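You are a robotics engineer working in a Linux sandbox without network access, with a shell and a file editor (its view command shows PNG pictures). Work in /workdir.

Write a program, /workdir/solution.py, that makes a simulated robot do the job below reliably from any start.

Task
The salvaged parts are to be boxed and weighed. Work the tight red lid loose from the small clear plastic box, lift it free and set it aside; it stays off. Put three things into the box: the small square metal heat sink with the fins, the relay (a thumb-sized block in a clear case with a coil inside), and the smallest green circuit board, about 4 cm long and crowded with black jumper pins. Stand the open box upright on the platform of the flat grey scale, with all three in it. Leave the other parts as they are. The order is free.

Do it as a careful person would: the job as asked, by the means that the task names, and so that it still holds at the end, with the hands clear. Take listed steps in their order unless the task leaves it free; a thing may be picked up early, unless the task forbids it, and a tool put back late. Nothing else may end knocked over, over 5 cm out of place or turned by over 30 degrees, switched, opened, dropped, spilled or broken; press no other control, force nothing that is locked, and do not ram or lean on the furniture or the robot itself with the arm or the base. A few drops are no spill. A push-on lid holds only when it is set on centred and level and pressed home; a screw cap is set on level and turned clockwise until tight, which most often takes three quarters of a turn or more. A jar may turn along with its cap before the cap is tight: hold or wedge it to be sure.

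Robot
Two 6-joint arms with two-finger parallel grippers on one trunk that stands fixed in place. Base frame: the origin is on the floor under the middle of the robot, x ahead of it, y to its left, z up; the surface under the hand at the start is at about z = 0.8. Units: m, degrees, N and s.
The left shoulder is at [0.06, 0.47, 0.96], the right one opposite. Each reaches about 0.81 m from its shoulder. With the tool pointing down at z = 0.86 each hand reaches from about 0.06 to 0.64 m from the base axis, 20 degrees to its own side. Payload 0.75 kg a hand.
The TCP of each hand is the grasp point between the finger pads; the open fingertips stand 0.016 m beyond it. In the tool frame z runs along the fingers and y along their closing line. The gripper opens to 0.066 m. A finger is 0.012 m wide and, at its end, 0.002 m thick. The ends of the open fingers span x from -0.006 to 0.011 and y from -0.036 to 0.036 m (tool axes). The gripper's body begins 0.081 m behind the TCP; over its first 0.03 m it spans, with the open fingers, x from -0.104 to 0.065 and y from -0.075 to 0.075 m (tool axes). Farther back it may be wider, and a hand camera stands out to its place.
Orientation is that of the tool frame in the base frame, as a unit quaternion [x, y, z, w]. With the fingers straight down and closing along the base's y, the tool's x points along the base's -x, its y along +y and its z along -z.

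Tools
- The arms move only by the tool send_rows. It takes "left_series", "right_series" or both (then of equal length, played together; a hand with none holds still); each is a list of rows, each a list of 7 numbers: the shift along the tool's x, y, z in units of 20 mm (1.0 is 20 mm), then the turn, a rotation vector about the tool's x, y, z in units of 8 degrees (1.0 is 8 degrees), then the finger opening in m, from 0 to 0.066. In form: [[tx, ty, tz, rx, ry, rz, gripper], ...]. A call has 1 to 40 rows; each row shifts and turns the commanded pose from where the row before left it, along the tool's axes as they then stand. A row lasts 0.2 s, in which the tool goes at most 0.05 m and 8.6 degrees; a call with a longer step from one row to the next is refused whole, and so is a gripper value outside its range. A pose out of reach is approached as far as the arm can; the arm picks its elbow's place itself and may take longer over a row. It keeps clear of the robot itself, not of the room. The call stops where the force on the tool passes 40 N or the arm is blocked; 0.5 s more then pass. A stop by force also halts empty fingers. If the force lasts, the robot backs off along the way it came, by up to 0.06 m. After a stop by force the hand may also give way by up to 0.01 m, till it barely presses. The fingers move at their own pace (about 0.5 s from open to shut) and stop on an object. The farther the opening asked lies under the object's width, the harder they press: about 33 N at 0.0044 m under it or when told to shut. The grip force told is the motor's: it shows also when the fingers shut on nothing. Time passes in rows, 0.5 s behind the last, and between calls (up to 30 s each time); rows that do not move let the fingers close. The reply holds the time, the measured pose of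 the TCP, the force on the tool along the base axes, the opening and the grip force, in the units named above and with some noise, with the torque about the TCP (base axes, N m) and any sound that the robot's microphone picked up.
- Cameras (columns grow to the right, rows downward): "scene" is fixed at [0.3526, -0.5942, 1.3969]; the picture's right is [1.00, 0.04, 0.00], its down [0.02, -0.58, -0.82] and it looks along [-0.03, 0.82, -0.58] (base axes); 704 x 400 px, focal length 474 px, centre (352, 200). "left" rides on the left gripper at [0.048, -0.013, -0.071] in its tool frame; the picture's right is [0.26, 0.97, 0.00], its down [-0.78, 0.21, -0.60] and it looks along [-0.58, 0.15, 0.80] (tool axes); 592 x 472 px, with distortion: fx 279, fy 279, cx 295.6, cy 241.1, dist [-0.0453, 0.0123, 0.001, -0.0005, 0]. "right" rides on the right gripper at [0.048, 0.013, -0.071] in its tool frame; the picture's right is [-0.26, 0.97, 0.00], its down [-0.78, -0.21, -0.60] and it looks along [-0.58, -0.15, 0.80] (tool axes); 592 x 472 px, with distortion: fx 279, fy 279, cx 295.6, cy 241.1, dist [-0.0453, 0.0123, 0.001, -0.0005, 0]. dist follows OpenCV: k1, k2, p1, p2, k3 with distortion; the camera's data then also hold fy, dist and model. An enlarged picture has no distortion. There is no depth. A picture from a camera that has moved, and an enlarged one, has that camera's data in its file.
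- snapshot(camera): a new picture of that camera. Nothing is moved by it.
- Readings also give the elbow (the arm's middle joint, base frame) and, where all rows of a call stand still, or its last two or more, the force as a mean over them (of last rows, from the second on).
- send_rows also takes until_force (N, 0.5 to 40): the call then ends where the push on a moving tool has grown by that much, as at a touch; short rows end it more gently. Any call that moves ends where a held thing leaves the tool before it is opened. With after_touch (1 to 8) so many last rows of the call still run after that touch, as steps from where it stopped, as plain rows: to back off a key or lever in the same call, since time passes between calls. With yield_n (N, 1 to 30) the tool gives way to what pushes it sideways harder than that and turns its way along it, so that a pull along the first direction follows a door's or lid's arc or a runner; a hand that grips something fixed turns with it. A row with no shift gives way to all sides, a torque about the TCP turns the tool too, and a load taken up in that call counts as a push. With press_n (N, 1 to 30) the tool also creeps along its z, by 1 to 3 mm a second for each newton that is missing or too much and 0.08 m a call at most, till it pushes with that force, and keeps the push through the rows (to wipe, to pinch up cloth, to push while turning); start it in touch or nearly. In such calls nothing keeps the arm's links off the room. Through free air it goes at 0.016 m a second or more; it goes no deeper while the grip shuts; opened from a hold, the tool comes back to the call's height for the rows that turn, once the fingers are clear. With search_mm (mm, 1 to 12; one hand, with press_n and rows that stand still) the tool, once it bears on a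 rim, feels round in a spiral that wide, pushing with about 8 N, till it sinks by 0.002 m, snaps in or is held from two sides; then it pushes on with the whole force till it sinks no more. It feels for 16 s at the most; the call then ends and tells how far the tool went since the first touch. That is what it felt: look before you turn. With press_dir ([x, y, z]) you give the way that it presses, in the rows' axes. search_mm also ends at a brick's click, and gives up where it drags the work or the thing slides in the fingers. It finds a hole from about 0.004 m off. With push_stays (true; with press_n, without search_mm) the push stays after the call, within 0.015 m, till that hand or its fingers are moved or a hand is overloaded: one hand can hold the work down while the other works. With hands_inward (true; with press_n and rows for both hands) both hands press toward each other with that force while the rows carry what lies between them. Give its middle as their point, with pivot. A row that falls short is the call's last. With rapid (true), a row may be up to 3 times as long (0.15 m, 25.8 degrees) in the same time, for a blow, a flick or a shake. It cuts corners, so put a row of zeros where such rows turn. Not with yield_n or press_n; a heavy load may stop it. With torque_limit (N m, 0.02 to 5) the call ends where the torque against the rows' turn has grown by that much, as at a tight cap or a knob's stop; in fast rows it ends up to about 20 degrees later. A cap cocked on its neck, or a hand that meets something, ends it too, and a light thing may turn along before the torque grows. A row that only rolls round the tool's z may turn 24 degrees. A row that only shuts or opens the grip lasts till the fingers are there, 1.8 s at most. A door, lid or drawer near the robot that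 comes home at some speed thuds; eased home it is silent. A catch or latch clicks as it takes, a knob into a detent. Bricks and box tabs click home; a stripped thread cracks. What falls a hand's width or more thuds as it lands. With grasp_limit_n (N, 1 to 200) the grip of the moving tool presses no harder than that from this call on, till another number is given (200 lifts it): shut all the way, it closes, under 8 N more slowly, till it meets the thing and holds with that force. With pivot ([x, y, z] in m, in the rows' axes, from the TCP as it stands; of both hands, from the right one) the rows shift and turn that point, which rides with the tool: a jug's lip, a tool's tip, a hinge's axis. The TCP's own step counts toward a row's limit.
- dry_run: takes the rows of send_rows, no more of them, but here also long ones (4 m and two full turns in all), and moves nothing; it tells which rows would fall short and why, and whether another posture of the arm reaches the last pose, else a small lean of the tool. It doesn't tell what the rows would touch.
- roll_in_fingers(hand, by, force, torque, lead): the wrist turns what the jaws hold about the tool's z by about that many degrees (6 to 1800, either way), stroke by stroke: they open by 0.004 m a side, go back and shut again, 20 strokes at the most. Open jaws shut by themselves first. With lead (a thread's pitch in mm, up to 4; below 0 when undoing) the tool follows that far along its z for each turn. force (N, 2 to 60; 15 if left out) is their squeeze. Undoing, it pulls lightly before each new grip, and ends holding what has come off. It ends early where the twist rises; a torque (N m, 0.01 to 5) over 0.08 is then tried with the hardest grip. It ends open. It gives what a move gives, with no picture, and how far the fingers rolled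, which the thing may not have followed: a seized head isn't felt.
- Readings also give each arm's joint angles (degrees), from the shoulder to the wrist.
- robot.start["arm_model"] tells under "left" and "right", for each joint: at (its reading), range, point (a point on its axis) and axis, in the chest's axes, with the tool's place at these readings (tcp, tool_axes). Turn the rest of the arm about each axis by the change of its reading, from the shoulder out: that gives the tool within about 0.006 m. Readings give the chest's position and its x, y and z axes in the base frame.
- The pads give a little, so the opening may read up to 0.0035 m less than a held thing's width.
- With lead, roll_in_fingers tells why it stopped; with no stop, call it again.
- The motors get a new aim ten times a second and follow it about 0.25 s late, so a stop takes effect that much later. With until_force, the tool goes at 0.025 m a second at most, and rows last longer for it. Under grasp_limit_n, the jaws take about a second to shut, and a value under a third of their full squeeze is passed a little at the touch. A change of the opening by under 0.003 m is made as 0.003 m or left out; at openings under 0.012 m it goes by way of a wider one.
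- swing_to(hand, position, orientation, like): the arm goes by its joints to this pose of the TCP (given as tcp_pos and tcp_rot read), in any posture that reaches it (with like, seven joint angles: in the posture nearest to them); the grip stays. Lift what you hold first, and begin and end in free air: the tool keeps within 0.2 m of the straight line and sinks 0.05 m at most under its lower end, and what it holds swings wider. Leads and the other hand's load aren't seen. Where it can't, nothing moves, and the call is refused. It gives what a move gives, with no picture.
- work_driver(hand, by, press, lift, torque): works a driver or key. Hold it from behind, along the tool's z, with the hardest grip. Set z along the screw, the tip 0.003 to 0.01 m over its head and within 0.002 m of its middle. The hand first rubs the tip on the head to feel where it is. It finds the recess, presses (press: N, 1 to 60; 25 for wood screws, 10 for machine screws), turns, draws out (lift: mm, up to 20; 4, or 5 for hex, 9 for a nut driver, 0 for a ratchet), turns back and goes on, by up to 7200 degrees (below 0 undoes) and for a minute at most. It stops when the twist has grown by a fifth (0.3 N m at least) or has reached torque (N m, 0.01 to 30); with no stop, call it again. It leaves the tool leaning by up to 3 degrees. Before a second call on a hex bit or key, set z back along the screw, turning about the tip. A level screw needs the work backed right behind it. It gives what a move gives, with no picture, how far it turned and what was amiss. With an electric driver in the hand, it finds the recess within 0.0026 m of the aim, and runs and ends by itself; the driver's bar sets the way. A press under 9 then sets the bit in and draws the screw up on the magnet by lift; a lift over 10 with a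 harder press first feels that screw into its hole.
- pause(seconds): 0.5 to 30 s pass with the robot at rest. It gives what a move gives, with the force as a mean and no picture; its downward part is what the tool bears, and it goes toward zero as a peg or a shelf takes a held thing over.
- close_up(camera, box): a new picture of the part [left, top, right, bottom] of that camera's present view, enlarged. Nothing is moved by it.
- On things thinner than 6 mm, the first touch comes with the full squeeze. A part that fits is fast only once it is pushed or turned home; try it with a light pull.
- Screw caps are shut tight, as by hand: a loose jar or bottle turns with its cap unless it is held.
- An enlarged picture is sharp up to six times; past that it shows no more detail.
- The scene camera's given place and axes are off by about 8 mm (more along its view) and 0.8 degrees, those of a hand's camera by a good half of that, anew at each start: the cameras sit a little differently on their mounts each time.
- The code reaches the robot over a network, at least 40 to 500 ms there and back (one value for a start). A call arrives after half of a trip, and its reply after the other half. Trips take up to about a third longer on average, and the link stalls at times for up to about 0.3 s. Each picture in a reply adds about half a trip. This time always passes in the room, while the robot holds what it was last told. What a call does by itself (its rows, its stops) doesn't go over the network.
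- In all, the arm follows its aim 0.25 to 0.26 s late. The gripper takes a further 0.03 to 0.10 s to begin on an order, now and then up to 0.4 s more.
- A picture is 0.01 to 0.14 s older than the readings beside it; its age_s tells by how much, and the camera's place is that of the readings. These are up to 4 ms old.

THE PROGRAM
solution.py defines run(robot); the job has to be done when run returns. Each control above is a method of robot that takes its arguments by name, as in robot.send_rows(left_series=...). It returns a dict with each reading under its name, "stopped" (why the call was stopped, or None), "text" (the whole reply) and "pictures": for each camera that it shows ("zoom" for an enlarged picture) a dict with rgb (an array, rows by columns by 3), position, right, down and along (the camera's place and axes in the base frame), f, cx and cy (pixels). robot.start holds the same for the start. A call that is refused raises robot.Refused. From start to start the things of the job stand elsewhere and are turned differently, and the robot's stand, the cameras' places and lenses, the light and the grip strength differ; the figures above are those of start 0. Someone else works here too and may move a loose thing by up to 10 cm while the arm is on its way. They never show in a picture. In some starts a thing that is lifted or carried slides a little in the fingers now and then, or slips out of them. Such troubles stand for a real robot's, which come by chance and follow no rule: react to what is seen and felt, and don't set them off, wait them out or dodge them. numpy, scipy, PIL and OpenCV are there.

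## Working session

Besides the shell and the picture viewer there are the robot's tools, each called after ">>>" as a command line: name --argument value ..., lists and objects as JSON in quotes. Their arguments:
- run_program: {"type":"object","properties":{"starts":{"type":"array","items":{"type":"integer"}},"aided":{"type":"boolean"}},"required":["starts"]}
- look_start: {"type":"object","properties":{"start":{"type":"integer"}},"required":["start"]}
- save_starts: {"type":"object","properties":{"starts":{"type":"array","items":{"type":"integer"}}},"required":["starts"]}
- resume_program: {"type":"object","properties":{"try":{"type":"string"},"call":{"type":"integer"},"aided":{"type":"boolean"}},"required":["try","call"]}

Start 0 reads:
time_s: 0.0
left_tcp_pos: [0.3164, 0.2746, 1.1295]
left_tcp_rot: [0.0, 1.0, 0.004, -0.003]
left_wrist_force: [-0.7, -0.1, 0.1]
left_moment: [0.06, 0.03, -0.04]
left_gripper_width: 0.066
left_finger_force: 0.0
left_joint angles: [37.4, -5.4, 0.0, 82.9, -0.2, 103.1, 37.3]
left_elbow: [0.085, 0.4509, 1.264]
right_tcp_pos: [0.2885, -0.0314, 1.0724]
right_tcp_rot: [0.0, 1.0, -0.007, -0.003]
right_wrist_force: [0.3, 1.3, 1.0]
right_moment: [-0.06, 0.04, -0.03]
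right_gripper_width: 0.066
right_finger_force: 0.0
right_joint angles: [62.5, 32.6, 0.0, 39.6, 0.0, 108.7, 62.4]
right_elbow: [0.158, -0.2821, 1.1811]
chest position: [-0.0001, 0.0, 0.9602]
chest axes: [[1.0, -0.0002, 0.0], [0.0002, 1.0, 0.0], [0.0, 0.0, 1.0]]
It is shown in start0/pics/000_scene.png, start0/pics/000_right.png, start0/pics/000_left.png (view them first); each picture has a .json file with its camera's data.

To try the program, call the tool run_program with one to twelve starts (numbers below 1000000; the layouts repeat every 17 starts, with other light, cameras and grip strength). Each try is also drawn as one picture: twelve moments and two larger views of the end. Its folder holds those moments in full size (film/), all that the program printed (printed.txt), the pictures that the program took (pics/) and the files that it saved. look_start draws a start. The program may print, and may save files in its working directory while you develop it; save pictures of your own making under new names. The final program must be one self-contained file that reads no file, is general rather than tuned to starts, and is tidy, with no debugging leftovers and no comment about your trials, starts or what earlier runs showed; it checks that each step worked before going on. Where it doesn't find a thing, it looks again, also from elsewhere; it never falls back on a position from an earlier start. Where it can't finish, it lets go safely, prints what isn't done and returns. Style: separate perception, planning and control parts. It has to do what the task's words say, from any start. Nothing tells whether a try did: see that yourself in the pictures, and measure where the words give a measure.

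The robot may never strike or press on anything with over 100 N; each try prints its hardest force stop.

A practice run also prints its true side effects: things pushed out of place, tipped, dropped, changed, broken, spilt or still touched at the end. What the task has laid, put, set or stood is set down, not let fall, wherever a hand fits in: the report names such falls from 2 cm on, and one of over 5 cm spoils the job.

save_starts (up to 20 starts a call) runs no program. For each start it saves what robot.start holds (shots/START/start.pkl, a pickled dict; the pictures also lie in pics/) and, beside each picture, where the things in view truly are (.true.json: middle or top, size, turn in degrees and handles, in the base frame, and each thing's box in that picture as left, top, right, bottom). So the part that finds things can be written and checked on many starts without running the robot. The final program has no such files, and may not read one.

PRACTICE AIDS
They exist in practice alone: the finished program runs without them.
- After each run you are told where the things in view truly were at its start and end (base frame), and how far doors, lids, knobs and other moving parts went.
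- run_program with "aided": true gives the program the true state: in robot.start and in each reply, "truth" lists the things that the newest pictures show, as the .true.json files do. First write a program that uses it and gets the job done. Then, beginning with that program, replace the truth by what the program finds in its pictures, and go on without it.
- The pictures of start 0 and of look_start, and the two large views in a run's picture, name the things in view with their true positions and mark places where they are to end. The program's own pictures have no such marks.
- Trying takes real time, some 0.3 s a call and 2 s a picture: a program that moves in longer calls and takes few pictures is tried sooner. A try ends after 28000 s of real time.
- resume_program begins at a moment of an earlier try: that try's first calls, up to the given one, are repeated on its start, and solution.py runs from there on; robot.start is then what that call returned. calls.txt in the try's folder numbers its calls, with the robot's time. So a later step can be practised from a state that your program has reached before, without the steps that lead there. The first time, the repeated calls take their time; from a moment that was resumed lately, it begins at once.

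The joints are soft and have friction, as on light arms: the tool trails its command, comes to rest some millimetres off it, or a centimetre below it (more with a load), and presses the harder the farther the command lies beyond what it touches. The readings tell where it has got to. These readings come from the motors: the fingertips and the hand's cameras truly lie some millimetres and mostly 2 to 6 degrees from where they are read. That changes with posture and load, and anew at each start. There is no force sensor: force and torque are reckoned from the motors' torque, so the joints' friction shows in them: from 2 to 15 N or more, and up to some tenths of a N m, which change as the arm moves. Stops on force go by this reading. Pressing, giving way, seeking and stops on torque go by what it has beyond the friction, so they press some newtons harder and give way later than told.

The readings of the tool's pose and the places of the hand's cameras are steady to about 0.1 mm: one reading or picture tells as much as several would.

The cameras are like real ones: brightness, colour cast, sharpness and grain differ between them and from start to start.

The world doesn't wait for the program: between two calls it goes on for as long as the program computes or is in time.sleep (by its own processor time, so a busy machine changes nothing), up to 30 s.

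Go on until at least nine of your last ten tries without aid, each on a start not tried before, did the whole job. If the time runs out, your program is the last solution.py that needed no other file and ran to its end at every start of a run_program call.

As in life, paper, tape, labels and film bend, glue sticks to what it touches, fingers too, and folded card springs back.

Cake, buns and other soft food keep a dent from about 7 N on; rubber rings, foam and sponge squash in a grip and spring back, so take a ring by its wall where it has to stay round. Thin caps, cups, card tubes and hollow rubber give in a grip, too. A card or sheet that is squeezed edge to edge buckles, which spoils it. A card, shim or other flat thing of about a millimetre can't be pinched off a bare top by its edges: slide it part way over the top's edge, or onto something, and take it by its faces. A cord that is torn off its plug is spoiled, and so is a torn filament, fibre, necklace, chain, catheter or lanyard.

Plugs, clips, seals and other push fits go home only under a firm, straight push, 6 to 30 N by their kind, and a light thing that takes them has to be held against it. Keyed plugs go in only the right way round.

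```bash
cd /workdir; ls -laR . | head -50; cat start0/pics/*.json; nproc; free -g; python3 -c "import cv2, numpy, scipy; print(cv2.__version__, numpy.__version__, scipy.__version__)"; pip list 2>/dev/null
```

```text
.:
total 16
drwxr-xr-x  4 agent agent 4096 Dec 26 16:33 .
drwxr-xr-x 22 root  root  4096 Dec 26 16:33 ..
drwxr-xr-x  2 agent agent 4096 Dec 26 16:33 pics
drwxr-xr-x  3 agent agent 4096 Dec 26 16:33 start0

./pics:
total 8
drwxr-xr-x 2 agent agent 4096 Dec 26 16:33 .
drwxr-xr-x 4 agent agent 4096 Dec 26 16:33 ..

./start0:
total 12
drwxr-xr-x 3 agent agent 4096 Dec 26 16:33 .
drwxr-xr-x 4 agent agent 4096 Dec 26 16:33 ..
drwxr-xr-x 2 agent agent 4096 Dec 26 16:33 pics

./start0/pics:
total 1196
drwxr-xr-x 2 agent agent   4096 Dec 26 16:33 .
drwxr-xr-x 3 agent agent   4096 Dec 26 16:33 ..
-rw-r--r-- 1 agent agent    272 Jan  1  1970 000_left.json
-rw-r--r-- 1 agent agent 333545 Jan  1  1970 000_left.png
-rw-r--r-- 1 agent agent    278 Jan  1  1970 000_right.json
-rw-r--r-- 1 agent agent 431594 Jan  1  1970 000_right.png
-rw-r--r-- 1 agent agent    197 Jan  1  1970 000_scene.json
-rw-r--r-- 1 agent agent 431578 Jan  1  1970 000_scene.png
{"position": [0.2692, 0.2616, 1.2], "right": [-0.2563, 0.9666, 0.0095], "down": [0.7791, 0.2007, 0.594], "along": [0.5721, 0.1596, -0.8045], "f": 279.0, "cx": 295.6, "cy": 241.1, "fy": 279.0, "dist": [-0.0453, 0.0123, 0.001, -0.0005, 0], "model": "radial", "age_s": 0.044}{"position": [0.2423, -0.0175, 1.1432], "right": [0.2539, 0.9672, -0.0139], "down": [0.7802, -0.1963, 0.594], "along": [0.5717, -0.1617, -0.8043], "f": 279.0, "cx": 295.6, "cy": 241.1, "fy": 279.0, "dist": [-0.0453, 0.0123, 0.001, -0.0005, 0], "model": "radial", "age_s": 0.034}{"position": [0.3526, -0.5942, 1.3969], "right": [0.9993, 0.0367, 0.0], "down": [0.0212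, -0.5782, -0.8156], "along": [-0.0299, 0.8151, -0.5786], "f": 474.5, "cx": 352.0, "cy": 200.0, "age_s": 0.07}2
               total        used        free      shared  buff/cache   available
Mem:               3           0           3           0           0           3
Swap:              0           0           0
4.12.0 2.3.5 1.16.1
```

View /workdir/start0/pics/000_scene.png

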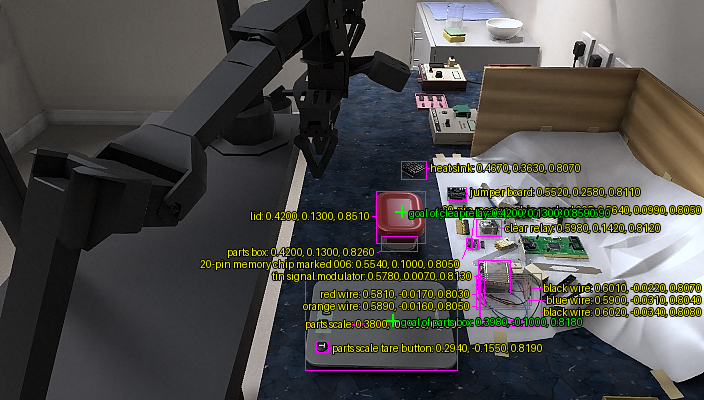

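View /workdir/start0/pics/000_right.png

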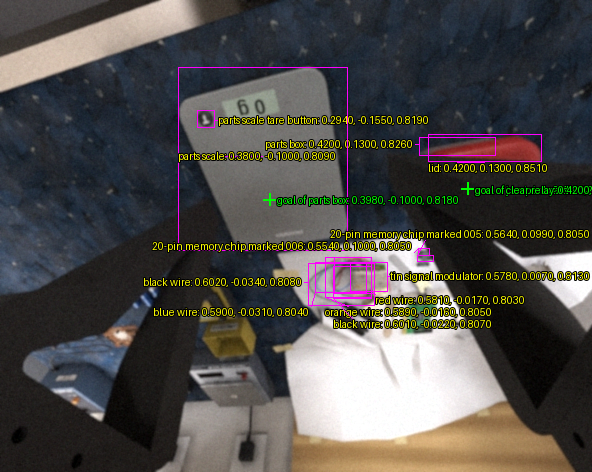

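View /workdir/start0/pics/000_left.png

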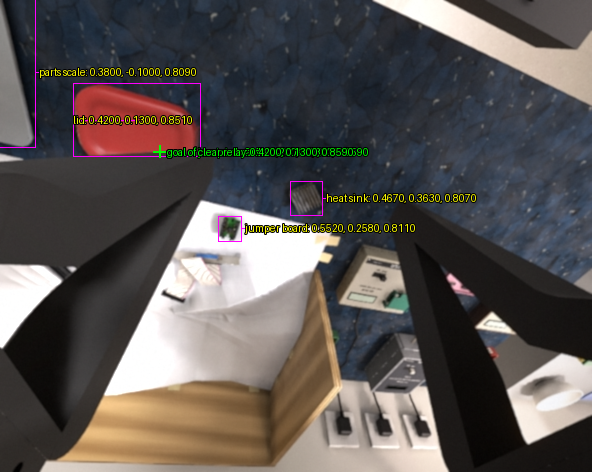

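>>> save_starts --starts '[0,1,2,3,4,5,6,7,8,9,10,11,12,13,14,15,16]'

```text
shots/0: start.pkl, pics/000_scene.true.json, pics/000_right.true.json, pics/000_left.true.json
shots/1: start.pkl, pics/000_scene.true.json, pics/000_right.true.json, pics/000_left.true.json
shots/2: start.pkl, pics/000_scene.true.json, pics/000_right.true.json, pics/000_left.true.json
shots/3: start.pkl, pics/000_scene.true.json, pics/000_right.true.json, pics/000_left.true.json
shots/4: start.pkl, pics/000_scene.true.json, pics/000_right.true.json, pics/000_left.true.json
shots/5: start.pkl, pics/000_scene.true.json, pics/000_right.true.json, pics/000_left.true.json
shots/6: start.pkl, pics/000_scene.true.json, pics/000_right.true.json, pics/000_left.true.json
shots/7: start.pkl, pics/000_scene.true.json, pics/000_right.true.json, pics/000_left.true.json
shots/8: start.pkl, pics/000_scene.true.json, pics/000_right.true.json, pics/000_left.true.json
shots/9: start.pkl, pics/000_scene.true.json, pics/000_right.true.json, pics/000_left.true.json
shots/10: start.pkl, pics/000_scene.true.json, pics/000_right.true.json, pics/000_left.true.json
shots/11: start.pkl, pics/000_scene.true.json, pics/000_right.true.json, pics/000_left.true.json
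shots/12: start.pkl, pics/000_scene.true.json, pics/000_right.true.json, pics/000_left.true.json
shots/13: start.pkl, pics/000_scene.true.json, pics/000_right.true.json, pics/000_left.true.json
shots/14: start.pkl, pics/000_scene.true.json, pics/000_right.true.json, pics/000_left.true.json
shots/15: start.pkl, pics/000_scene.true.json, pics/000_right.true.json, pics/000_left.true.json
shots/16: start.pkl, pics/000_scene.true.json, pics/000_right.true.json, pics/000_left.true.json
```

```bash
cd /workdir; ls shots/0 shots/0/pics; cat shots/0/pics/000_scene.true.json; echo; python3 -c "
import pickle
d=pickle.load(open('shots/0/start.pkl','rb'))
for k,v in d.items():
    if k=='pictures':
        for c,p in v.items(): print(c,{kk:(vv if kk!='rgb' else vv.shape) for kk,vv in p.items()})
    else: print(k,':',v)
"
```

```text
shots/0:
pics
start.pkl

shots/0/pics:
000_left.json
000_left.png
000_left.true.json
000_right.json
000_right.png
000_right.true.json
000_scene.json
000_scene.png
000_scene.true.json
{"time_s": 0.0, "things": [{"name": "parts box", "centre": [0.42, 0.13, 0.826], "size": [0.122, 0.082, 0.053], "yaw": -90.0, "tilt": 0, "foot_top_z": [0.8, 0.853], "box": [381, 236, 417, 251]}, {"name": "heat sink", "centre": [0.467, 0.363, 0.807], "size": [0.04, 0.04, 0.014], "yaw": 131.0, "tilt": 0, "foot_top_z": [0.8, 0.814], "box": [401, 161, 426, 179]}, {"name": "jumper board", "centre": [0.552, 0.258, 0.811], "size": [0.039, 0.027, 0.019], "yaw": 176.0, "tilt": 0, "foot_top_z": [0.802, 0.821], "box": [447, 187, 466, 200]}, {"name": "clear relay", "centre": [0.598, 0.142, 0.812], "size": [0.026, 0.04, 0.021], "yaw": -83.0, "tilt": 0, "foot_top_z": [0.802, 0.823], "box": [476, 219, 501, 236]}, {"name": "parts scale pan", "top": [0.398, -0.1, 0.818], "size": [0.146, 0.14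], "yaw": -90.0}, {"name": "parts scale tare button", "centre": [0.294, -0.155, 0.819], "handles": [[0.294, -0.155, 0.821]], "moves": "slides", "axis": [0.0, 0.0, -1.0], "now": -0.0, "shut_open": [0.0, 0.002], "box": [316, 341, 328, 352]}, {"name": "parts scale", "centre": [0.38, -0.1, 0.809], "size": [0.17, 0.22, 0.018], "yaw": -90.0, "tilt": 0, "foot_top_z": [0.8, 0.818], "box": [305, 279, 457, 370]}, {"name": "lid", "centre": [0.42, 0.13, 0.851], "size": [0.13, 0.09, 0.017], "yaw": -90.0, "tilt": 0, "foot_top_z": [0.843, 0.86], "box": [376, 191, 425, 243]}, {"name": "tin signal modulator", "centre": [0.578, 0.007, 0.813], "size": [0.054, 0.051, 0.022], "yaw": -98.0, "tilt": 0, "foot_top_z": [0.802, 0.824], "box": [478, 260, 510, 293]}, {"name": "red wire", "centre": [0.581, -0.017, 0.803], "corners": [[0.621, 0.003, 0.805], [0.556, 0.008, 0.802], [0.553, -0.024, 0.802], [0.605, -0.053, 0.802]], "top_z": 0.806, "box": [476, 279, 525, 307]}, {"name": "20-pin memory chip marked 006", "centre": [0.554, 0.1, 0.805], "size": [0.025, 0.008, 0.007], "yaw": -102.0, "tilt": 0, "foot_top_z": [0.802, 0.808], "box": [466, 238, 472, 248]}, {"name": "orange wire", "centre": [0.589, -0.016, 0.805], "corners": [[0.635, -0.015, 0.806], [0.602, 0.017, 0.807], [0.546, -0.022, 0.803], [0.561, -0.06, 0.803]], "top_z": 0.807, "box": [476, 275, 529, 309]}, {"name": "blue wire", "centre": [0.59, -0.031, 0.804], "corners": [[0.615, 0.012, 0.803], [0.559, 0.008, 0.809], [0.562, -0.06, 0.807], [0.609, -0.08, 0.803]], "top_z": 0.809, "box": [479, 277, 527, 320]}, {"name": "20-pin memory chip marked 005", "centre": [0.564, 0.099, 0.805], "size": [0.024, 0.008, 0.007], "yaw": -112.0, "tilt": 0, "foot_top_z": [0.802, 0.808], "box": [471, 239, 478, 249]}, {"name": "black wire", "centre": [0.601, -0.022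, 0.807], "corners": [[0.625, -0.043, 0.804], [0.632, 0.004, 0.809], [0.561, 0.008, 0.811], [0.568, -0.037, 0.809]], "top_z": 0.811, "box": [484, 277, 531, 305]}, {"name": "black wire", "centre": [0.602, -0.034, 0.808], "corners": [[0.65, -0.01, 0.814], [0.588, 0.038, 0.804], [0.558, -0.05, 0.805], [0.602, -0.094, 0.805]], "top_z": 0.816, "box": [480, 273, 541, 326]}]}
stopped : None
text : time_s: 0.0
left_tcp_pos: [0.3164, 0.2746, 1.1295]
left_tcp_rot: [0.0, 1.0, 0.004, -0.003]
left_wrist_force: [-0.7, -0.1, 0.1]
left_moment: [0.06, 0.03, -0.04]
left_gripper_width: 0.066
left_finger_force: 0.0
left_joint angles: [37.4, -5.4, 0.0, 82.9, -0.2, 103.1, 37.3]
left_elbow: [0.085, 0.4509, 1.264]
right_tcp_pos: [0.2885, -0.0314, 1.0724]
right_tcp_rot: [0.0, 1.0, -0.007, -0.003]
right_wrist_force: [0.3, 1.3, 1.0]
right_moment: [-0.06, 0.04, -0.03]
right_gripper_width: 0.066
right_finger_force: 0.0
right_joint angles: [62.5, 32.6, 0.0, 39.6, 0.0, 108.7, 62.4]
right_elbow: [0.158, -0.2821, 1.1811]
chest position: [-0.0001, 0.0, 0.9602]
chest axes: [[1.0, -0.0002, 0.0], [0.0002, 1.0, 0.0], [0.0, 0.0, 1.0]]
time_s : 0.0
left_tcp_pos : [0.3164, 0.2746, 1.1295]
left_tcp_rot : [0.0, 1.0, 0.004, -0.003]
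left_wrist_force : [-0.7, -0.1, 0.1]
left_moment : [0.06, 0.03, -0.04]
left_gripper_width : 0.066
left_finger_force : 0.0
left_joint angles : [37.4, -5.4, 0.0, 82.9, -0.2, 103.1, 37.3]
left_elbow : [0.085, 0.4509, 1.264]
right_tcp_pos : [0.2885, -0.0314, 1.0724]
right_tcp_rot : [0.0, 1.0, -0.007, -0.003]
right_wrist_force : [0.3, 1.3, 1.0]
right_moment : [-0.06, 0.04, -0.03]
right_gripper_width : 0.066
right_finger_force : 0.0
right_joint angles : [62.5, 32.6, 0.0, 39.6, 0.0, 108.7, 62.4]
right_elbow : [0.158, -0.2821, 1.1811]
chest position : [-0.0001, 0.0, 0.9602]
chest axes : [[1.0, -0.0002, 0.0], [0.0002, 1.0, 0.0], [0.0, 0.0, 1.0]]
scene {'position': array([ 0.3526, -0.5942,  1.3969]), 'right': array([0.9993, 0.0367, 0.    ]), 'down': array([ 0.0212, -0.5782, -0.8156]), 'along': array([-0.0299,  0.8151, -0.5786]), 'f': 474.5, 'cx': 352.0, 'cy': 200.0, 'age_s': 0.07, 'rgb': (400, 704, 3)}
right {'position': array([ 0.2423, -0.0175,  1.1432]), 'right': array([ 0.2539,  0.9672, -0.0139]), 'down': array([ 0.7802, -0.1963,  0.594 ]), 'along': array([ 0.5717, -0.1617, -0.8043]), 'f': 279.0, 'cx': 295.6, 'cy': 241.1, 'fy': 279.0, 'dist': array([-0.0453,  0.0123,  0.001 , -0.0005,  0.    ]), 'model': 'radial', 'age_s': 0.034, 'rgb': (472, 592, 3)}
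left {'position': array([0.2692, 0.2616, 1.2   ]), 'right': array([-0.2563,  0.9666,  0.0095]), 'down': array([0.7791, 0.2007, 0.594 ]), 'along': array([ 0.5721,  0.1596, -0.8045]), 'f': 279.0, 'cx': 295.6, 'cy': 241.1, 'fy': 279.0, 'dist': array([-0.0453,  0.0123,  0.001 , -0.0005,  0.    ]), 'model': 'radial', 'age_s': 0.044, 'rgb': (472, 592, 3)}
arm_model : {'left': {'at': [37.4, -5.38, 0.0, 82.89, -0.15, 103.06, 37.28], 'range': [[-175.0, 175.0], [-104.0, 70.0], [0.0, 0.0], [2.0, 178.0], [-175.0, 175.0], [-105.0, 126.0], [-175.0, 175.0]], 'point': [[0.06, 0.47, -0.048], [0.06, 0.47, 0.0], [0.06, 0.47, 0.0], [0.0847, 0.4511, 0.3043], [0.2399, 0.3325, 0.3475], [0.3174, 0.2732, 0.3692], [0.3168, 0.274, 0.2644]], 'axis': [[0.0, 0.0, -1.0], [0.6073, 0.7945, 0.0], [0.0, 0.0, 0.0], [0.6073, 0.7945, 0.0], [-0.7756, 0.5929, -0.2163], [0.6069, 0.7948, 0.0026], [0.0063, -0.008, 0.9999]], 'slides': [False, False, False, False, False, False, False], 'tcp': [0.3163, 0.2748, 0.1694], 'tool_axes': [[-1.0, 0.0006, 0.0055], [0.0006, 1.0, 0.008], [-0.0055, 0.008, -1.0]]}, 'right': {'at': [62.47, 32.62, 0.0, 39.59, 0.03, 108.65, 62.38], 'range': [[-175.0, 175.0], [-104.0, 70.0], [0.0, 0.0], [2.0, 178.0], [-175.0, 175.0], [-105.0, 126.0], [-175.0, 175.0]], 'point': [[0.06, -0.47, -0.0481], [0.06, -0.47, 0.0], [0.06, -0.47, 0.0], [0.1579, -0.2821, 0.2206], [0.246, -0.1132, 0.2817], [0.29, -0.0288, 0.3122], [0.2892, -0.0302, 0.2075]], 'axis': [[0.0, 0.0, 1.0], [-0.8868, 0.4622, 0.0], [0.0, 0.0, 0.0], [-0.8868, 0.4622, 0.0], [0.4401, 0.8444, 0.3055], [-0.8868, 0.4621, 0.0004], [-0.0073, -0.0131, -0.9999]], 'slides': [False, False, False, False, False, False, False], 'tcp': [0.2886, -0.0314, 0.1125], 'tool_axes': [[-1.0, -0.0009, 0.0065], [-0.001, 0.9999, -0.0131], [-0.0065, -0.0131, -0.9999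]]}}
```

View /workdir/shots/0/pics/000_scene.png

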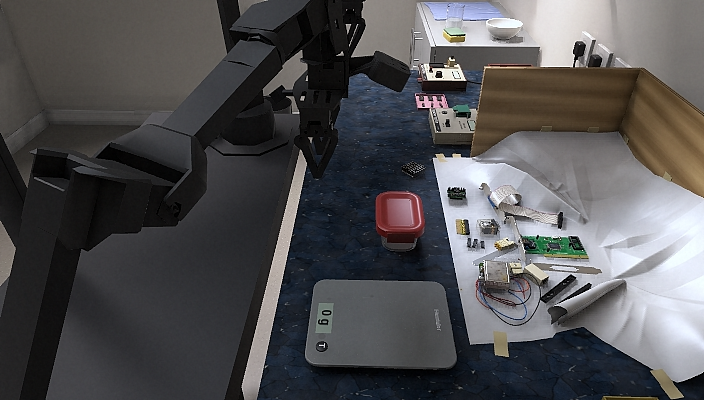

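```bash
cd /workdir; mkdir -p dev; cat > dev/show_truth.py <<'E'
import json,pickle,sys
import numpy as np
for s in range(17):
    d=pickle.load(open(f'shots/{s}/start.pkl','rb'))
    T={}
    for c in ['scene','left','right']:
        for t in json.load(open(f'shots/{s}/pics/000_{c}.true.json'))['things']:
            T.setdefault(t['name'],t)
    print('--',s,'L',d['left_tcp_pos'],'R',d['right_tcp_pos'],'chest',d['chest position'],d['chest axes'][0], 'scenecam',d['pictures']['scene']['position'],d['pictures']['scene']['f'], d['pictures']['left']['f'])
    for n in ['parts box','lid','heat sink','jumper board','clear relay','parts scale']:
        t=T.get(n)
        print('   ',n,t and (t['centre'],t['size'],t['yaw'],t['foot_top_z']))
    print('    others',[n for n in T if n not in ['parts box','lid','heat sink','jumper board','clear relay','parts scale']])
E
python3 dev/show_truth.py
python3 - <<'E'
import cv2,numpy as np
ims=[cv2.imread(f'/workdir/shots/{s}/pics/000_scene.png')[100:400,230:704] for s in range(17)]
for s,i in enumerate(ims): cv2.putText(i,str(s),(5,20),0,0.7,(0,255,255),2)
ims.append(ims[0]*0)
cv2.imwrite('/workdir/dev/m1.png',np.vstack([np.hstack(ims[i:i+3]) for i in range(0,9,3)]))
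cv2.imwrite('/workdir/dev/m2.png',np.vstack([np.hstack(ims[i:i+3]) for i in range(9,18,3)]))
E
```

```text
-- 0 L [0.3164, 0.2746, 1.1295] R [0.2885, -0.0314, 1.0724] chest [-0.0001, 0.0, 0.9602] [1.0, -0.0002, 0.0] scenecam [ 0.3526 -0.5942  1.3969] 474.5 279.0
    parts box ([0.42, 0.13, 0.826], [0.122, 0.082, 0.053], -90.0, [0.8, 0.853])
    lid ([0.42, 0.13, 0.851], [0.13, 0.09, 0.017], -90.0, [0.843, 0.86])
    heat sink ([0.467, 0.363, 0.807], [0.04, 0.04, 0.014], 131.0, [0.8, 0.814])
    jumper board ([0.552, 0.258, 0.811], [0.039, 0.027, 0.019], 176.0, [0.802, 0.821])
    clear relay ([0.598, 0.142, 0.812], [0.026, 0.04, 0.021], -83.0, [0.802, 0.823])
    parts scale ([0.38, -0.1, 0.809], [0.17, 0.22, 0.018], -90.0, [0.8, 0.818])
    others ['parts scale pan', 'parts scale tare button', 'tin signal modulator', 'red wire', '20-pin memory chip marked 006', 'orange wire', 'blue wire', '20-pin memory chip marked 005', 'black wire']
-- 1 L [0.3187, 0.1544, 1.0381] R [0.2796, -0.0763, 1.0784] chest [0.0001, -0.0001, 0.9599] [1.0, -0.0002, 0.0] scenecam [ 0.6989 -0.5138  1.4818] 468.9 279.0
    parts box ([0.42, 0.03, 0.826], [0.122, 0.082, 0.053], -90.0, [0.8, 0.853])
    lid ([0.42, 0.03, 0.851], [0.13, 0.09, 0.017], -90.0, [0.843, 0.86])
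    heat sink ([0.489, 0.22, 0.807], [0.04, 0.04, 0.014], 37.0, [0.8, 0.814])
    jumper board ([0.573, 0.151, 0.811], [0.039, 0.027, 0.019], -113.0, [0.802, 0.821])
    clear relay ([0.598, 0.042, 0.812], [0.026, 0.04, 0.021], -83.0, [0.802, 0.823])
    parts scale ([0.38, -0.2, 0.809], [0.17, 0.22, 0.018], -90.0, [0.8, 0.818])
    others ['parts scale pan', 'parts scale tare button', 'edge connector adapter', '20-pin memory chip marked 006', '20-pin memory chip marked 005', '16-pin memory chip', 'printer port bracket', 'tin signal modulator', 'slot cover', 'nylon plug']
-- 2 L [0.3677, 0.1995, 1.0383] R [0.2786, -0.0817, 1.0952] chest [0.0001, -0.0001, 0.96] [1.0, -0.0002, 0.0] scenecam [ 0.8539 -0.0334  1.5915] 467.4 279.0
    parts box ([0.42, 0.08, 0.826], [0.122, 0.082, 0.053], -90.0, [0.8, 0.853])
    lid ([0.42, 0.08, 0.851], [0.13, 0.09, 0.017], -90.0, [0.843, 0.86])
    heat sink ([0.431, 0.198, 0.807], [0.04, 0.04, 0.014], 117.0, [0.8, 0.814])
    jumper board ([0.553, 0.2, 0.811], [0.039, 0.027, 0.019], -88.0, [0.802, 0.821])
    clear relay ([0.598, 0.092, 0.812], [0.026, 0.04, 0.021], -83.0, [0.802, 0.823])
    parts scale ([0.38, -0.15, 0.809], [0.17, 0.22, 0.018], -90.0, [0.8, 0.818])
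    others ['parts scale pan', 'parts scale tare button', 'edge connector adapter', '20-pin memory chip marked 006', '20-pin memory chip marked 005', 'printer port bracket', '16-pin memory chip', 'nylon plug', 'ribbon cable', 'slot cover']
-- 3 L [0.2817, 0.2152, 1.1487] R [0.3506, -0.0494, 1.0365] chest [-0.0001, 0.0001, 0.96] [1.0, -0.0002, 0.0] scenecam [0.8336 0.1344 1.6066] 460.5 279.0
    parts box ([0.42, 0.08, 0.826], [0.122, 0.082, 0.053], -90.0, [0.8, 0.853])
    lid ([0.42, 0.08, 0.851], [0.13, 0.09, 0.017], -90.0, [0.843, 0.86])
    heat sink ([0.351, 0.24, 0.807], [0.04, 0.04, 0.014], 150.0, [0.8, 0.814])
    jumper board ([0.546, 0.208, 0.811], [0.039, 0.027, 0.019], 58.0, [0.802, 0.821])
    clear relay ([0.598, 0.092, 0.812], [0.026, 0.04, 0.021], -83.0, [0.802, 0.823])
    parts scale ([0.38, -0.15, 0.809], [0.17, 0.22, 0.018], -90.0, [0.8, 0.818])
    others ['parts scale pan', 'parts scale tare button', 'tin signal modulator', '20-pin memory chip marked 006', 'red wire', '20-pin memory chip marked 005', 'orange wire', 'blue wire', '16-pin memory chip', 'black wire']
-- 4 L [0.295, 0.197, 1.0957] R [0.3431, -0.0878, 1.0376] chest [-0.0, 0.0001, 0.9601] [1.0, -0.0002, 0.0] scenecam [0.8526 0.2028 1.5773] 467.0 279.0
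    parts box ([0.42, 0.08, 0.826], [0.122, 0.082, 0.053], -90.0, [0.8, 0.853])
    lid ([0.42, 0.08, 0.851], [0.13, 0.09, 0.017], -90.0, [0.843, 0.86])
    heat sink ([0.374, 0.247, 0.807], [0.04, 0.04, 0.014], -154.0, [0.8, 0.814])
    jumper board ([0.571, 0.187, 0.811], [0.039, 0.027, 0.019], -93.0, [0.802, 0.821])
    clear relay ([0.598, 0.092, 0.812], [0.026, 0.04, 0.021], -83.0, [0.802, 0.823])
    parts scale ([0.38, -0.15, 0.809], [0.17, 0.22, 0.018], -90.0, [0.8, 0.818])
    others ['parts scale pan', 'parts scale tare button', 'tin signal modulator', 'red wire', 'orange wire', 'blue wire', '20-pin memory chip marked 006', 'black wire', '20-pin memory chip marked 005']
-- 5 L [0.3951, 0.3017, 1.0731] R [0.2857, -0.0471, 1.0611] chest [0.0, 0.0, 0.9601] [1.0, 0.0, 0.0] scenecam [0.6439 0.4764 1.6122] 536.6 279.0
    parts box ([0.47, 0.08, 0.826], [0.122, 0.082, 0.053], -90.0, [0.8, 0.853])
    lid ([0.47, 0.08, 0.851], [0.13, 0.09, 0.017], -90.0, [0.843, 0.86])
    heat sink ([0.403, 0.288, 0.807], [0.04, 0.04, 0.014], -16.0, [0.8, 0.814])
    jumper board ([0.583, 0.205, 0.811], [0.039, 0.027, 0.019], -70.0, [0.802, 0.821])
    clear relay ([0.648, 0.092, 0.812], [0.026, 0.04, 0.021], -83.0, [0.802, 0.823])
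    parts scale ([0.43, -0.15, 0.809], [0.17, 0.22, 0.018], -90.0, [0.8, 0.818])
    others ['parts scale pan', 'parts scale tare button', 'chip tester power switch', 'edge connector adapter', 'printer port bracket', '20-pin memory chip marked 006', 'chip tester', 'tin signal modulator', '20-pin memory chip marked 005', 'red wire']
-- 6 L [0.2734, 0.2255, 1.156] R [0.3492, -0.0583, 1.0368] chest [0.0001, 0.0, 0.96] [1.0, -0.0002, 0.0] scenecam [0.7273 0.4783 1.5638] 468.9 279.0
    parts box ([0.42, 0.13, 0.826], [0.122, 0.082, 0.053], -90.0, [0.8, 0.853])
    lid ([0.42, 0.13, 0.851], [0.13, 0.09, 0.017], -90.0, [0.843, 0.86])
    heat sink ([0.476, 0.286, 0.807], [0.04, 0.04, 0.014], -134.0, [0.8, 0.814])
    jumper board ([0.554, 0.245, 0.811], [0.039, 0.027, 0.019], 166.0, [0.802, 0.821])
    clear relay ([0.598, 0.142, 0.812], [0.026, 0.04, 0.021], -83.0, [0.802, 0.823])
    parts scale ([0.38, -0.1, 0.809], [0.17, 0.22, 0.018], -90.0, [0.8, 0.818])
    others ['parts scale pan', 'parts scale tare button', 'tin signal modulator', 'red wire', 'blue wire', 'orange wire', 'black wire', 'cell contact slider', '20-pin memory chip marked 006']
-- 7 L [0.3954, 0.2276, 1.039] R [0.3398, -0.1, 1.0377] chest [0.0001, 0.0001, 0.9602] [1.0, -0.0002, 0.0] scenecam [ 0.9136 -0.42    1.409 ] 506.5 279.0
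    parts box ([0.47, 0.08, 0.826], [0.122, 0.082, 0.053], -90.0, [0.8, 0.853])
    lid ([0.47, 0.08, 0.851], [0.13, 0.09, 0.017], -90.0, [0.843, 0.86])
    heat sink ([0.487, 0.32, 0.807], [0.04, 0.04, 0.014], -131.0, [0.8, 0.814])
    jumper board ([0.595, 0.212, 0.811], [0.039, 0.027, 0.019], -119.0, [0.802, 0.821])
    clear relay ([0.648, 0.092, 0.812], [0.026, 0.04, 0.021], -83.0, [0.802, 0.823])
    parts scale ([0.43, -0.15, 0.809], [0.17, 0.22, 0.018], -90.0, [0.8, 0.818])
    others ['parts scale pan', 'parts scale tare button', 'edge connector adapter', '20-pin memory chip marked 006', '20-pin memory chip marked 005', 'printer port bracket', 'tin signal modulator', 'red wire', '16-pin memory chip', 'orange wire']
-- 8 L [0.3661, 0.2022, 1.0388] R [0.3294, -0.1282, 1.0386] chest [0.0001, -0.0001, 0.9601] [1.0, 0.0, 0.0] scenecam [ 0.8631 -0.3778  1.469 ] 491.8 279.0
    parts box ([0.42, 0.03, 0.826], [0.122, 0.082, 0.053], -90.0, [0.8, 0.853])
    lid ([0.42, 0.03, 0.851], [0.13, 0.09, 0.017], -90.0, [0.843, 0.86])
    heat sink ([0.335, 0.219, 0.807], [0.04, 0.04, 0.014], -47.0, [0.8, 0.814])
    jumper board ([0.542, 0.16, 0.811], [0.039, 0.027, 0.019], 102.0, [0.802, 0.821])
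    clear relay ([0.598, 0.042, 0.812], [0.026, 0.04, 0.021], -83.0, [0.802, 0.823])
    parts scale ([0.38, -0.2, 0.809], [0.17, 0.22, 0.018], -90.0, [0.8, 0.818])
    others ['parts scale pan', 'parts scale tare button', 'tin signal modulator', 'edge connector adapter', 'red wire', '20-pin memory chip marked 006', 'orange wire', 'blue wire', '20-pin memory chip marked 005', 'black wire']
-- 9 L [0.3764, 0.3266, 1.1058] R [0.2883, -0.0287, 1.0373] chest [0.0001, 0.0002, 0.9601] [1.0, 0.0, 0.0] scenecam [ 0.4986 -0.573   1.4192] 469.3 279.0
    parts box ([0.42, 0.13, 0.826], [0.122, 0.082, 0.053], -90.0, [0.8, 0.853])
    lid ([0.42, 0.13, 0.851], [0.13, 0.09, 0.017], -90.0, [0.843, 0.86])
    heat sink ([0.343, 0.358, 0.807], [0.04, 0.04, 0.014], -147.0, [0.8, 0.814])
    jumper board ([0.552, 0.216, 0.811], [0.039, 0.027, 0.019], 103.0, [0.802, 0.821])
    clear relay ([0.598, 0.142, 0.812], [0.026, 0.04, 0.021], -83.0, [0.802, 0.823])
    parts scale ([0.38, -0.1, 0.809], [0.17, 0.22, 0.018], -90.0, [0.8, 0.818])
    others ['parts scale pan', 'parts scale tare button', 'tin signal modulator', '20-pin memory chip marked 006', 'red wire', 'orange wire', '20-pin memory chip marked 005', 'blue wire', 'edge connector adapter', 'black wire']
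-- 10 L [0.2941, 0.1974, 1.1168] R [0.3453, -0.0798, 1.0379] chest [-0.0, 0.0001, 0.9601] [1.0, 0.0, 0.0] scenecam [ 0.7688 -0.4964  1.9021] 549.5 279.0
    parts box ([0.42, 0.08, 0.826], [0.122, 0.082, 0.053], -90.0, [0.8, 0.853])
    lid ([0.42, 0.08, 0.851], [0.13, 0.09, 0.017], -90.0, [0.843, 0.86])
    heat sink ([0.405, 0.228, 0.807], [0.04, 0.04, 0.014], 146.0, [0.8, 0.814])
    jumper board ([0.557, 0.192, 0.811], [0.039, 0.027, 0.019], 10.0, [0.802, 0.821])
    clear relay ([0.598, 0.092, 0.812], [0.026, 0.04, 0.021], -83.0, [0.802, 0.823])
    parts scale ([0.38, -0.15, 0.809], [0.17, 0.22, 0.018], -90.0, [0.8, 0.818])
    others ['parts scale pan', 'parts scale tare button', 'tin signal modulator', 'red wire', 'orange wire', 'blue wire', '20-pin memory chip marked 006', 'black wire', '20-pin memory chip marked 005']
-- 11 L [0.3996, 0.3178, 1.0394] R [0.2895, -0.009, 1.0369] chest [0.0, 0.0001, 0.9599] [1.0, -0.0002, 0.0] scenecam [ 0.8708 -0.0748  1.651 ] 520.8 279.0
    parts box ([0.47, 0.13, 0.826], [0.122, 0.082, 0.053], -90.0, [0.8, 0.853])
    lid ([0.47, 0.13, 0.851], [0.13, 0.09, 0.017], -90.0, [0.843, 0.86])
    heat sink ([0.444, 0.362, 0.807], [0.04, 0.04, 0.014], 55.0, [0.8, 0.814])
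    jumper board ([0.599, 0.253, 0.811], [0.039, 0.027, 0.019], 120.0, [0.802, 0.821])
    clear relay ([0.648, 0.142, 0.812], [0.026, 0.04, 0.021], -83.0, [0.802, 0.823])
    parts scale ([0.43, -0.1, 0.809], [0.17, 0.22, 0.018], -90.0, [0.8, 0.818])
    others ['parts scale pan', 'parts scale tare button', 'edge connector adapter', 'printer port bracket', '20-pin memory chip marked 006', '20-pin memory chip marked 005', '16-pin memory chip', 'ribbon cable', 'tin signal modulator', 'red wire']
-- 12 L [0.3907, 0.3386, 1.0908] R [0.2888, -0.0213, 1.0369] chest [0.0001, 0.0001, 0.96] [1.0, -0.0002, 0.0] scenecam [ 0.8914 -0.1319  1.6233] 535.6 279.0
    parts box ([0.47, 0.13, 0.826], [0.122, 0.082, 0.053], -90.0, [0.8, 0.853])
    lid ([0.47, 0.13, 0.851], [0.13, 0.09, 0.017], -90.0, [0.843, 0.86])
    heat sink ([0.401, 0.382, 0.807], [0.04, 0.04, 0.014], 166.0, [0.8, 0.814])
    jumper board ([0.617, 0.232, 0.811], [0.039, 0.027, 0.019], -104.0, [0.802, 0.821])
    clear relay ([0.648, 0.142, 0.812], [0.026, 0.04, 0.021], -83.0, [0.802, 0.823])
    parts scale ([0.43, -0.1, 0.809], [0.17, 0.22, 0.018], -90.0, [0.8, 0.818])
    others ['parts scale pan', 'parts scale tare button', 'chip tester power switch', 'edge connector adapter', 'tin signal modulator', '20-pin memory chip marked 006', 'red wire', '20-pin memory chip marked 005', 'orange wire', 'printer port bracket']
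-- 13 L [0.4573, 0.3528, 1.0386] R [0.3499, -0.0549, 1.037] chest [0.0, -0.0, 0.9599] [1.0, -0.0002, 0.0] scenecam [0.8453 0.4955 1.4916] 502.8 279.0
    parts box ([0.42, 0.08, 0.826], [0.122, 0.082, 0.053], -90.0, [0.8, 0.853])
    lid ([0.42, 0.08, 0.851], [0.13, 0.09, 0.017], -90.0, [0.843, 0.86])
    heat sink ([0.421, 0.323, 0.807], [0.04, 0.04, 0.014], 51.0, [0.8, 0.814])
    jumper board ([0.56, 0.223, 0.811], [0.039, 0.027, 0.019], 60.0, [0.802, 0.821])
    clear relay ([0.598, 0.092, 0.812], [0.026, 0.04, 0.021], -83.0, [0.802, 0.823])
    parts scale ([0.38, -0.15, 0.809], [0.17, 0.22, 0.018], -90.0, [0.8, 0.818])
    others ['parts scale pan', 'chip tester power switch', 'parts scale tare button', 'chip tester', 'tin signal modulator', '20-pin memory chip marked 006', 'red wire', '20-pin memory chip marked 005', 'printer port bracket', 'orange wire']
-- 14 L [0.3116, 0.1692, 1.0767] R [0.3265, -0.1371, 1.0382] chest [0.0, 0.0001, 0.9602] [1.0, 0.0, 0.0] scenecam [0.7337 0.4819 1.5022] 513.1 279.0
    parts box ([0.42, -0.02, 0.826], [0.122, 0.082, 0.053], -90.0, [0.8, 0.853])
    lid ([0.42, -0.02, 0.851], [0.13, 0.09, 0.017], -90.0, [0.843, 0.86])
    heat sink ([0.382, 0.253, 0.807], [0.04, 0.04, 0.014], -175.0, [0.8, 0.814])
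    jumper board ([0.537, 0.071, 0.811], [0.039, 0.027, 0.019], -87.0, [0.802, 0.821])
    clear relay ([0.598, -0.008, 0.812], [0.026, 0.04, 0.021], -83.0, [0.802, 0.823])
    parts scale ([0.38, -0.25, 0.809], [0.17, 0.22, 0.018], -90.0, [0.8, 0.818])
    others ['parts scale pan', 'parts scale tare button', '20-pin memory chip marked 006', 'tin signal modulator', '20-pin memory chip marked 005', 'red wire', 'orange wire', '16-pin memory chip', 'blue wire', 'edge connector adapter']
-- 15 L [0.2767, 0.2216, 1.1566] R [0.349, -0.0597, 1.0368] chest [-0.0002, -0.0001, 0.96] [1.0, -0.0002, 0.0] scenecam [0.9392 0.5211 1.4209] 532.9 279.0
    parts box ([0.47, 0.08, 0.826], [0.122, 0.082, 0.053], -90.0, [0.8, 0.853])
    lid ([0.47, 0.08, 0.851], [0.13, 0.09, 0.017], -90.0, [0.843, 0.86])
    heat sink ([0.457, 0.337, 0.807], [0.04, 0.04, 0.014], -13.0, [0.8, 0.814])
    jumper board ([0.616, 0.184, 0.811], [0.039, 0.027, 0.019], 102.0, [0.802, 0.821])
    clear relay ([0.648, 0.092, 0.812], [0.026, 0.04, 0.021], -83.0, [0.802, 0.823])
    parts scale ([0.43, -0.15, 0.809], [0.17, 0.22, 0.018], -90.0, [0.8, 0.818])
    others ['parts scale pan', 'parts scale tare button', 'tin signal modulator', '20-pin memory chip marked 006', 'red wire', '20-pin memory chip marked 005', 'orange wire', 'blue wire', '16-pin memory chip', 'black wire']
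-- 16 L [0.3524, 0.2249, 1.0748] R [0.3458, -0.0759, 1.0375] chest [-0.0001, 0.0001, 0.9602] [1.0, 0.0, 0.0] scenecam [ 0.752  -0.4718  1.4546] 492.2 279.0
    parts box ([0.42, 0.08, 0.826], [0.122, 0.082, 0.053], -90.0, [0.8, 0.853])
    lid ([0.42, 0.08, 0.851], [0.13, 0.09, 0.017], -90.0, [0.843, 0.86])
    heat sink ([0.406, 0.277, 0.807], [0.04, 0.04, 0.014], -99.0, [0.8, 0.814])
    jumper board ([0.555, 0.197, 0.811], [0.039, 0.027, 0.019], 22.0, [0.802, 0.821])
    clear relay ([0.598, 0.092, 0.812], [0.026, 0.04, 0.021], -83.0, [0.802, 0.823])
    parts scale ([0.38, -0.15, 0.809], [0.17, 0.22, 0.018], -90.0, [0.8, 0.818])
    others ['parts scale pan', 'parts scale tare button', 'tin signal modulator', 'red wire', '20-pin memory chip marked 006', 'orange wire', 'blue wire', '20-pin memory chip marked 005', 'black wire']
```

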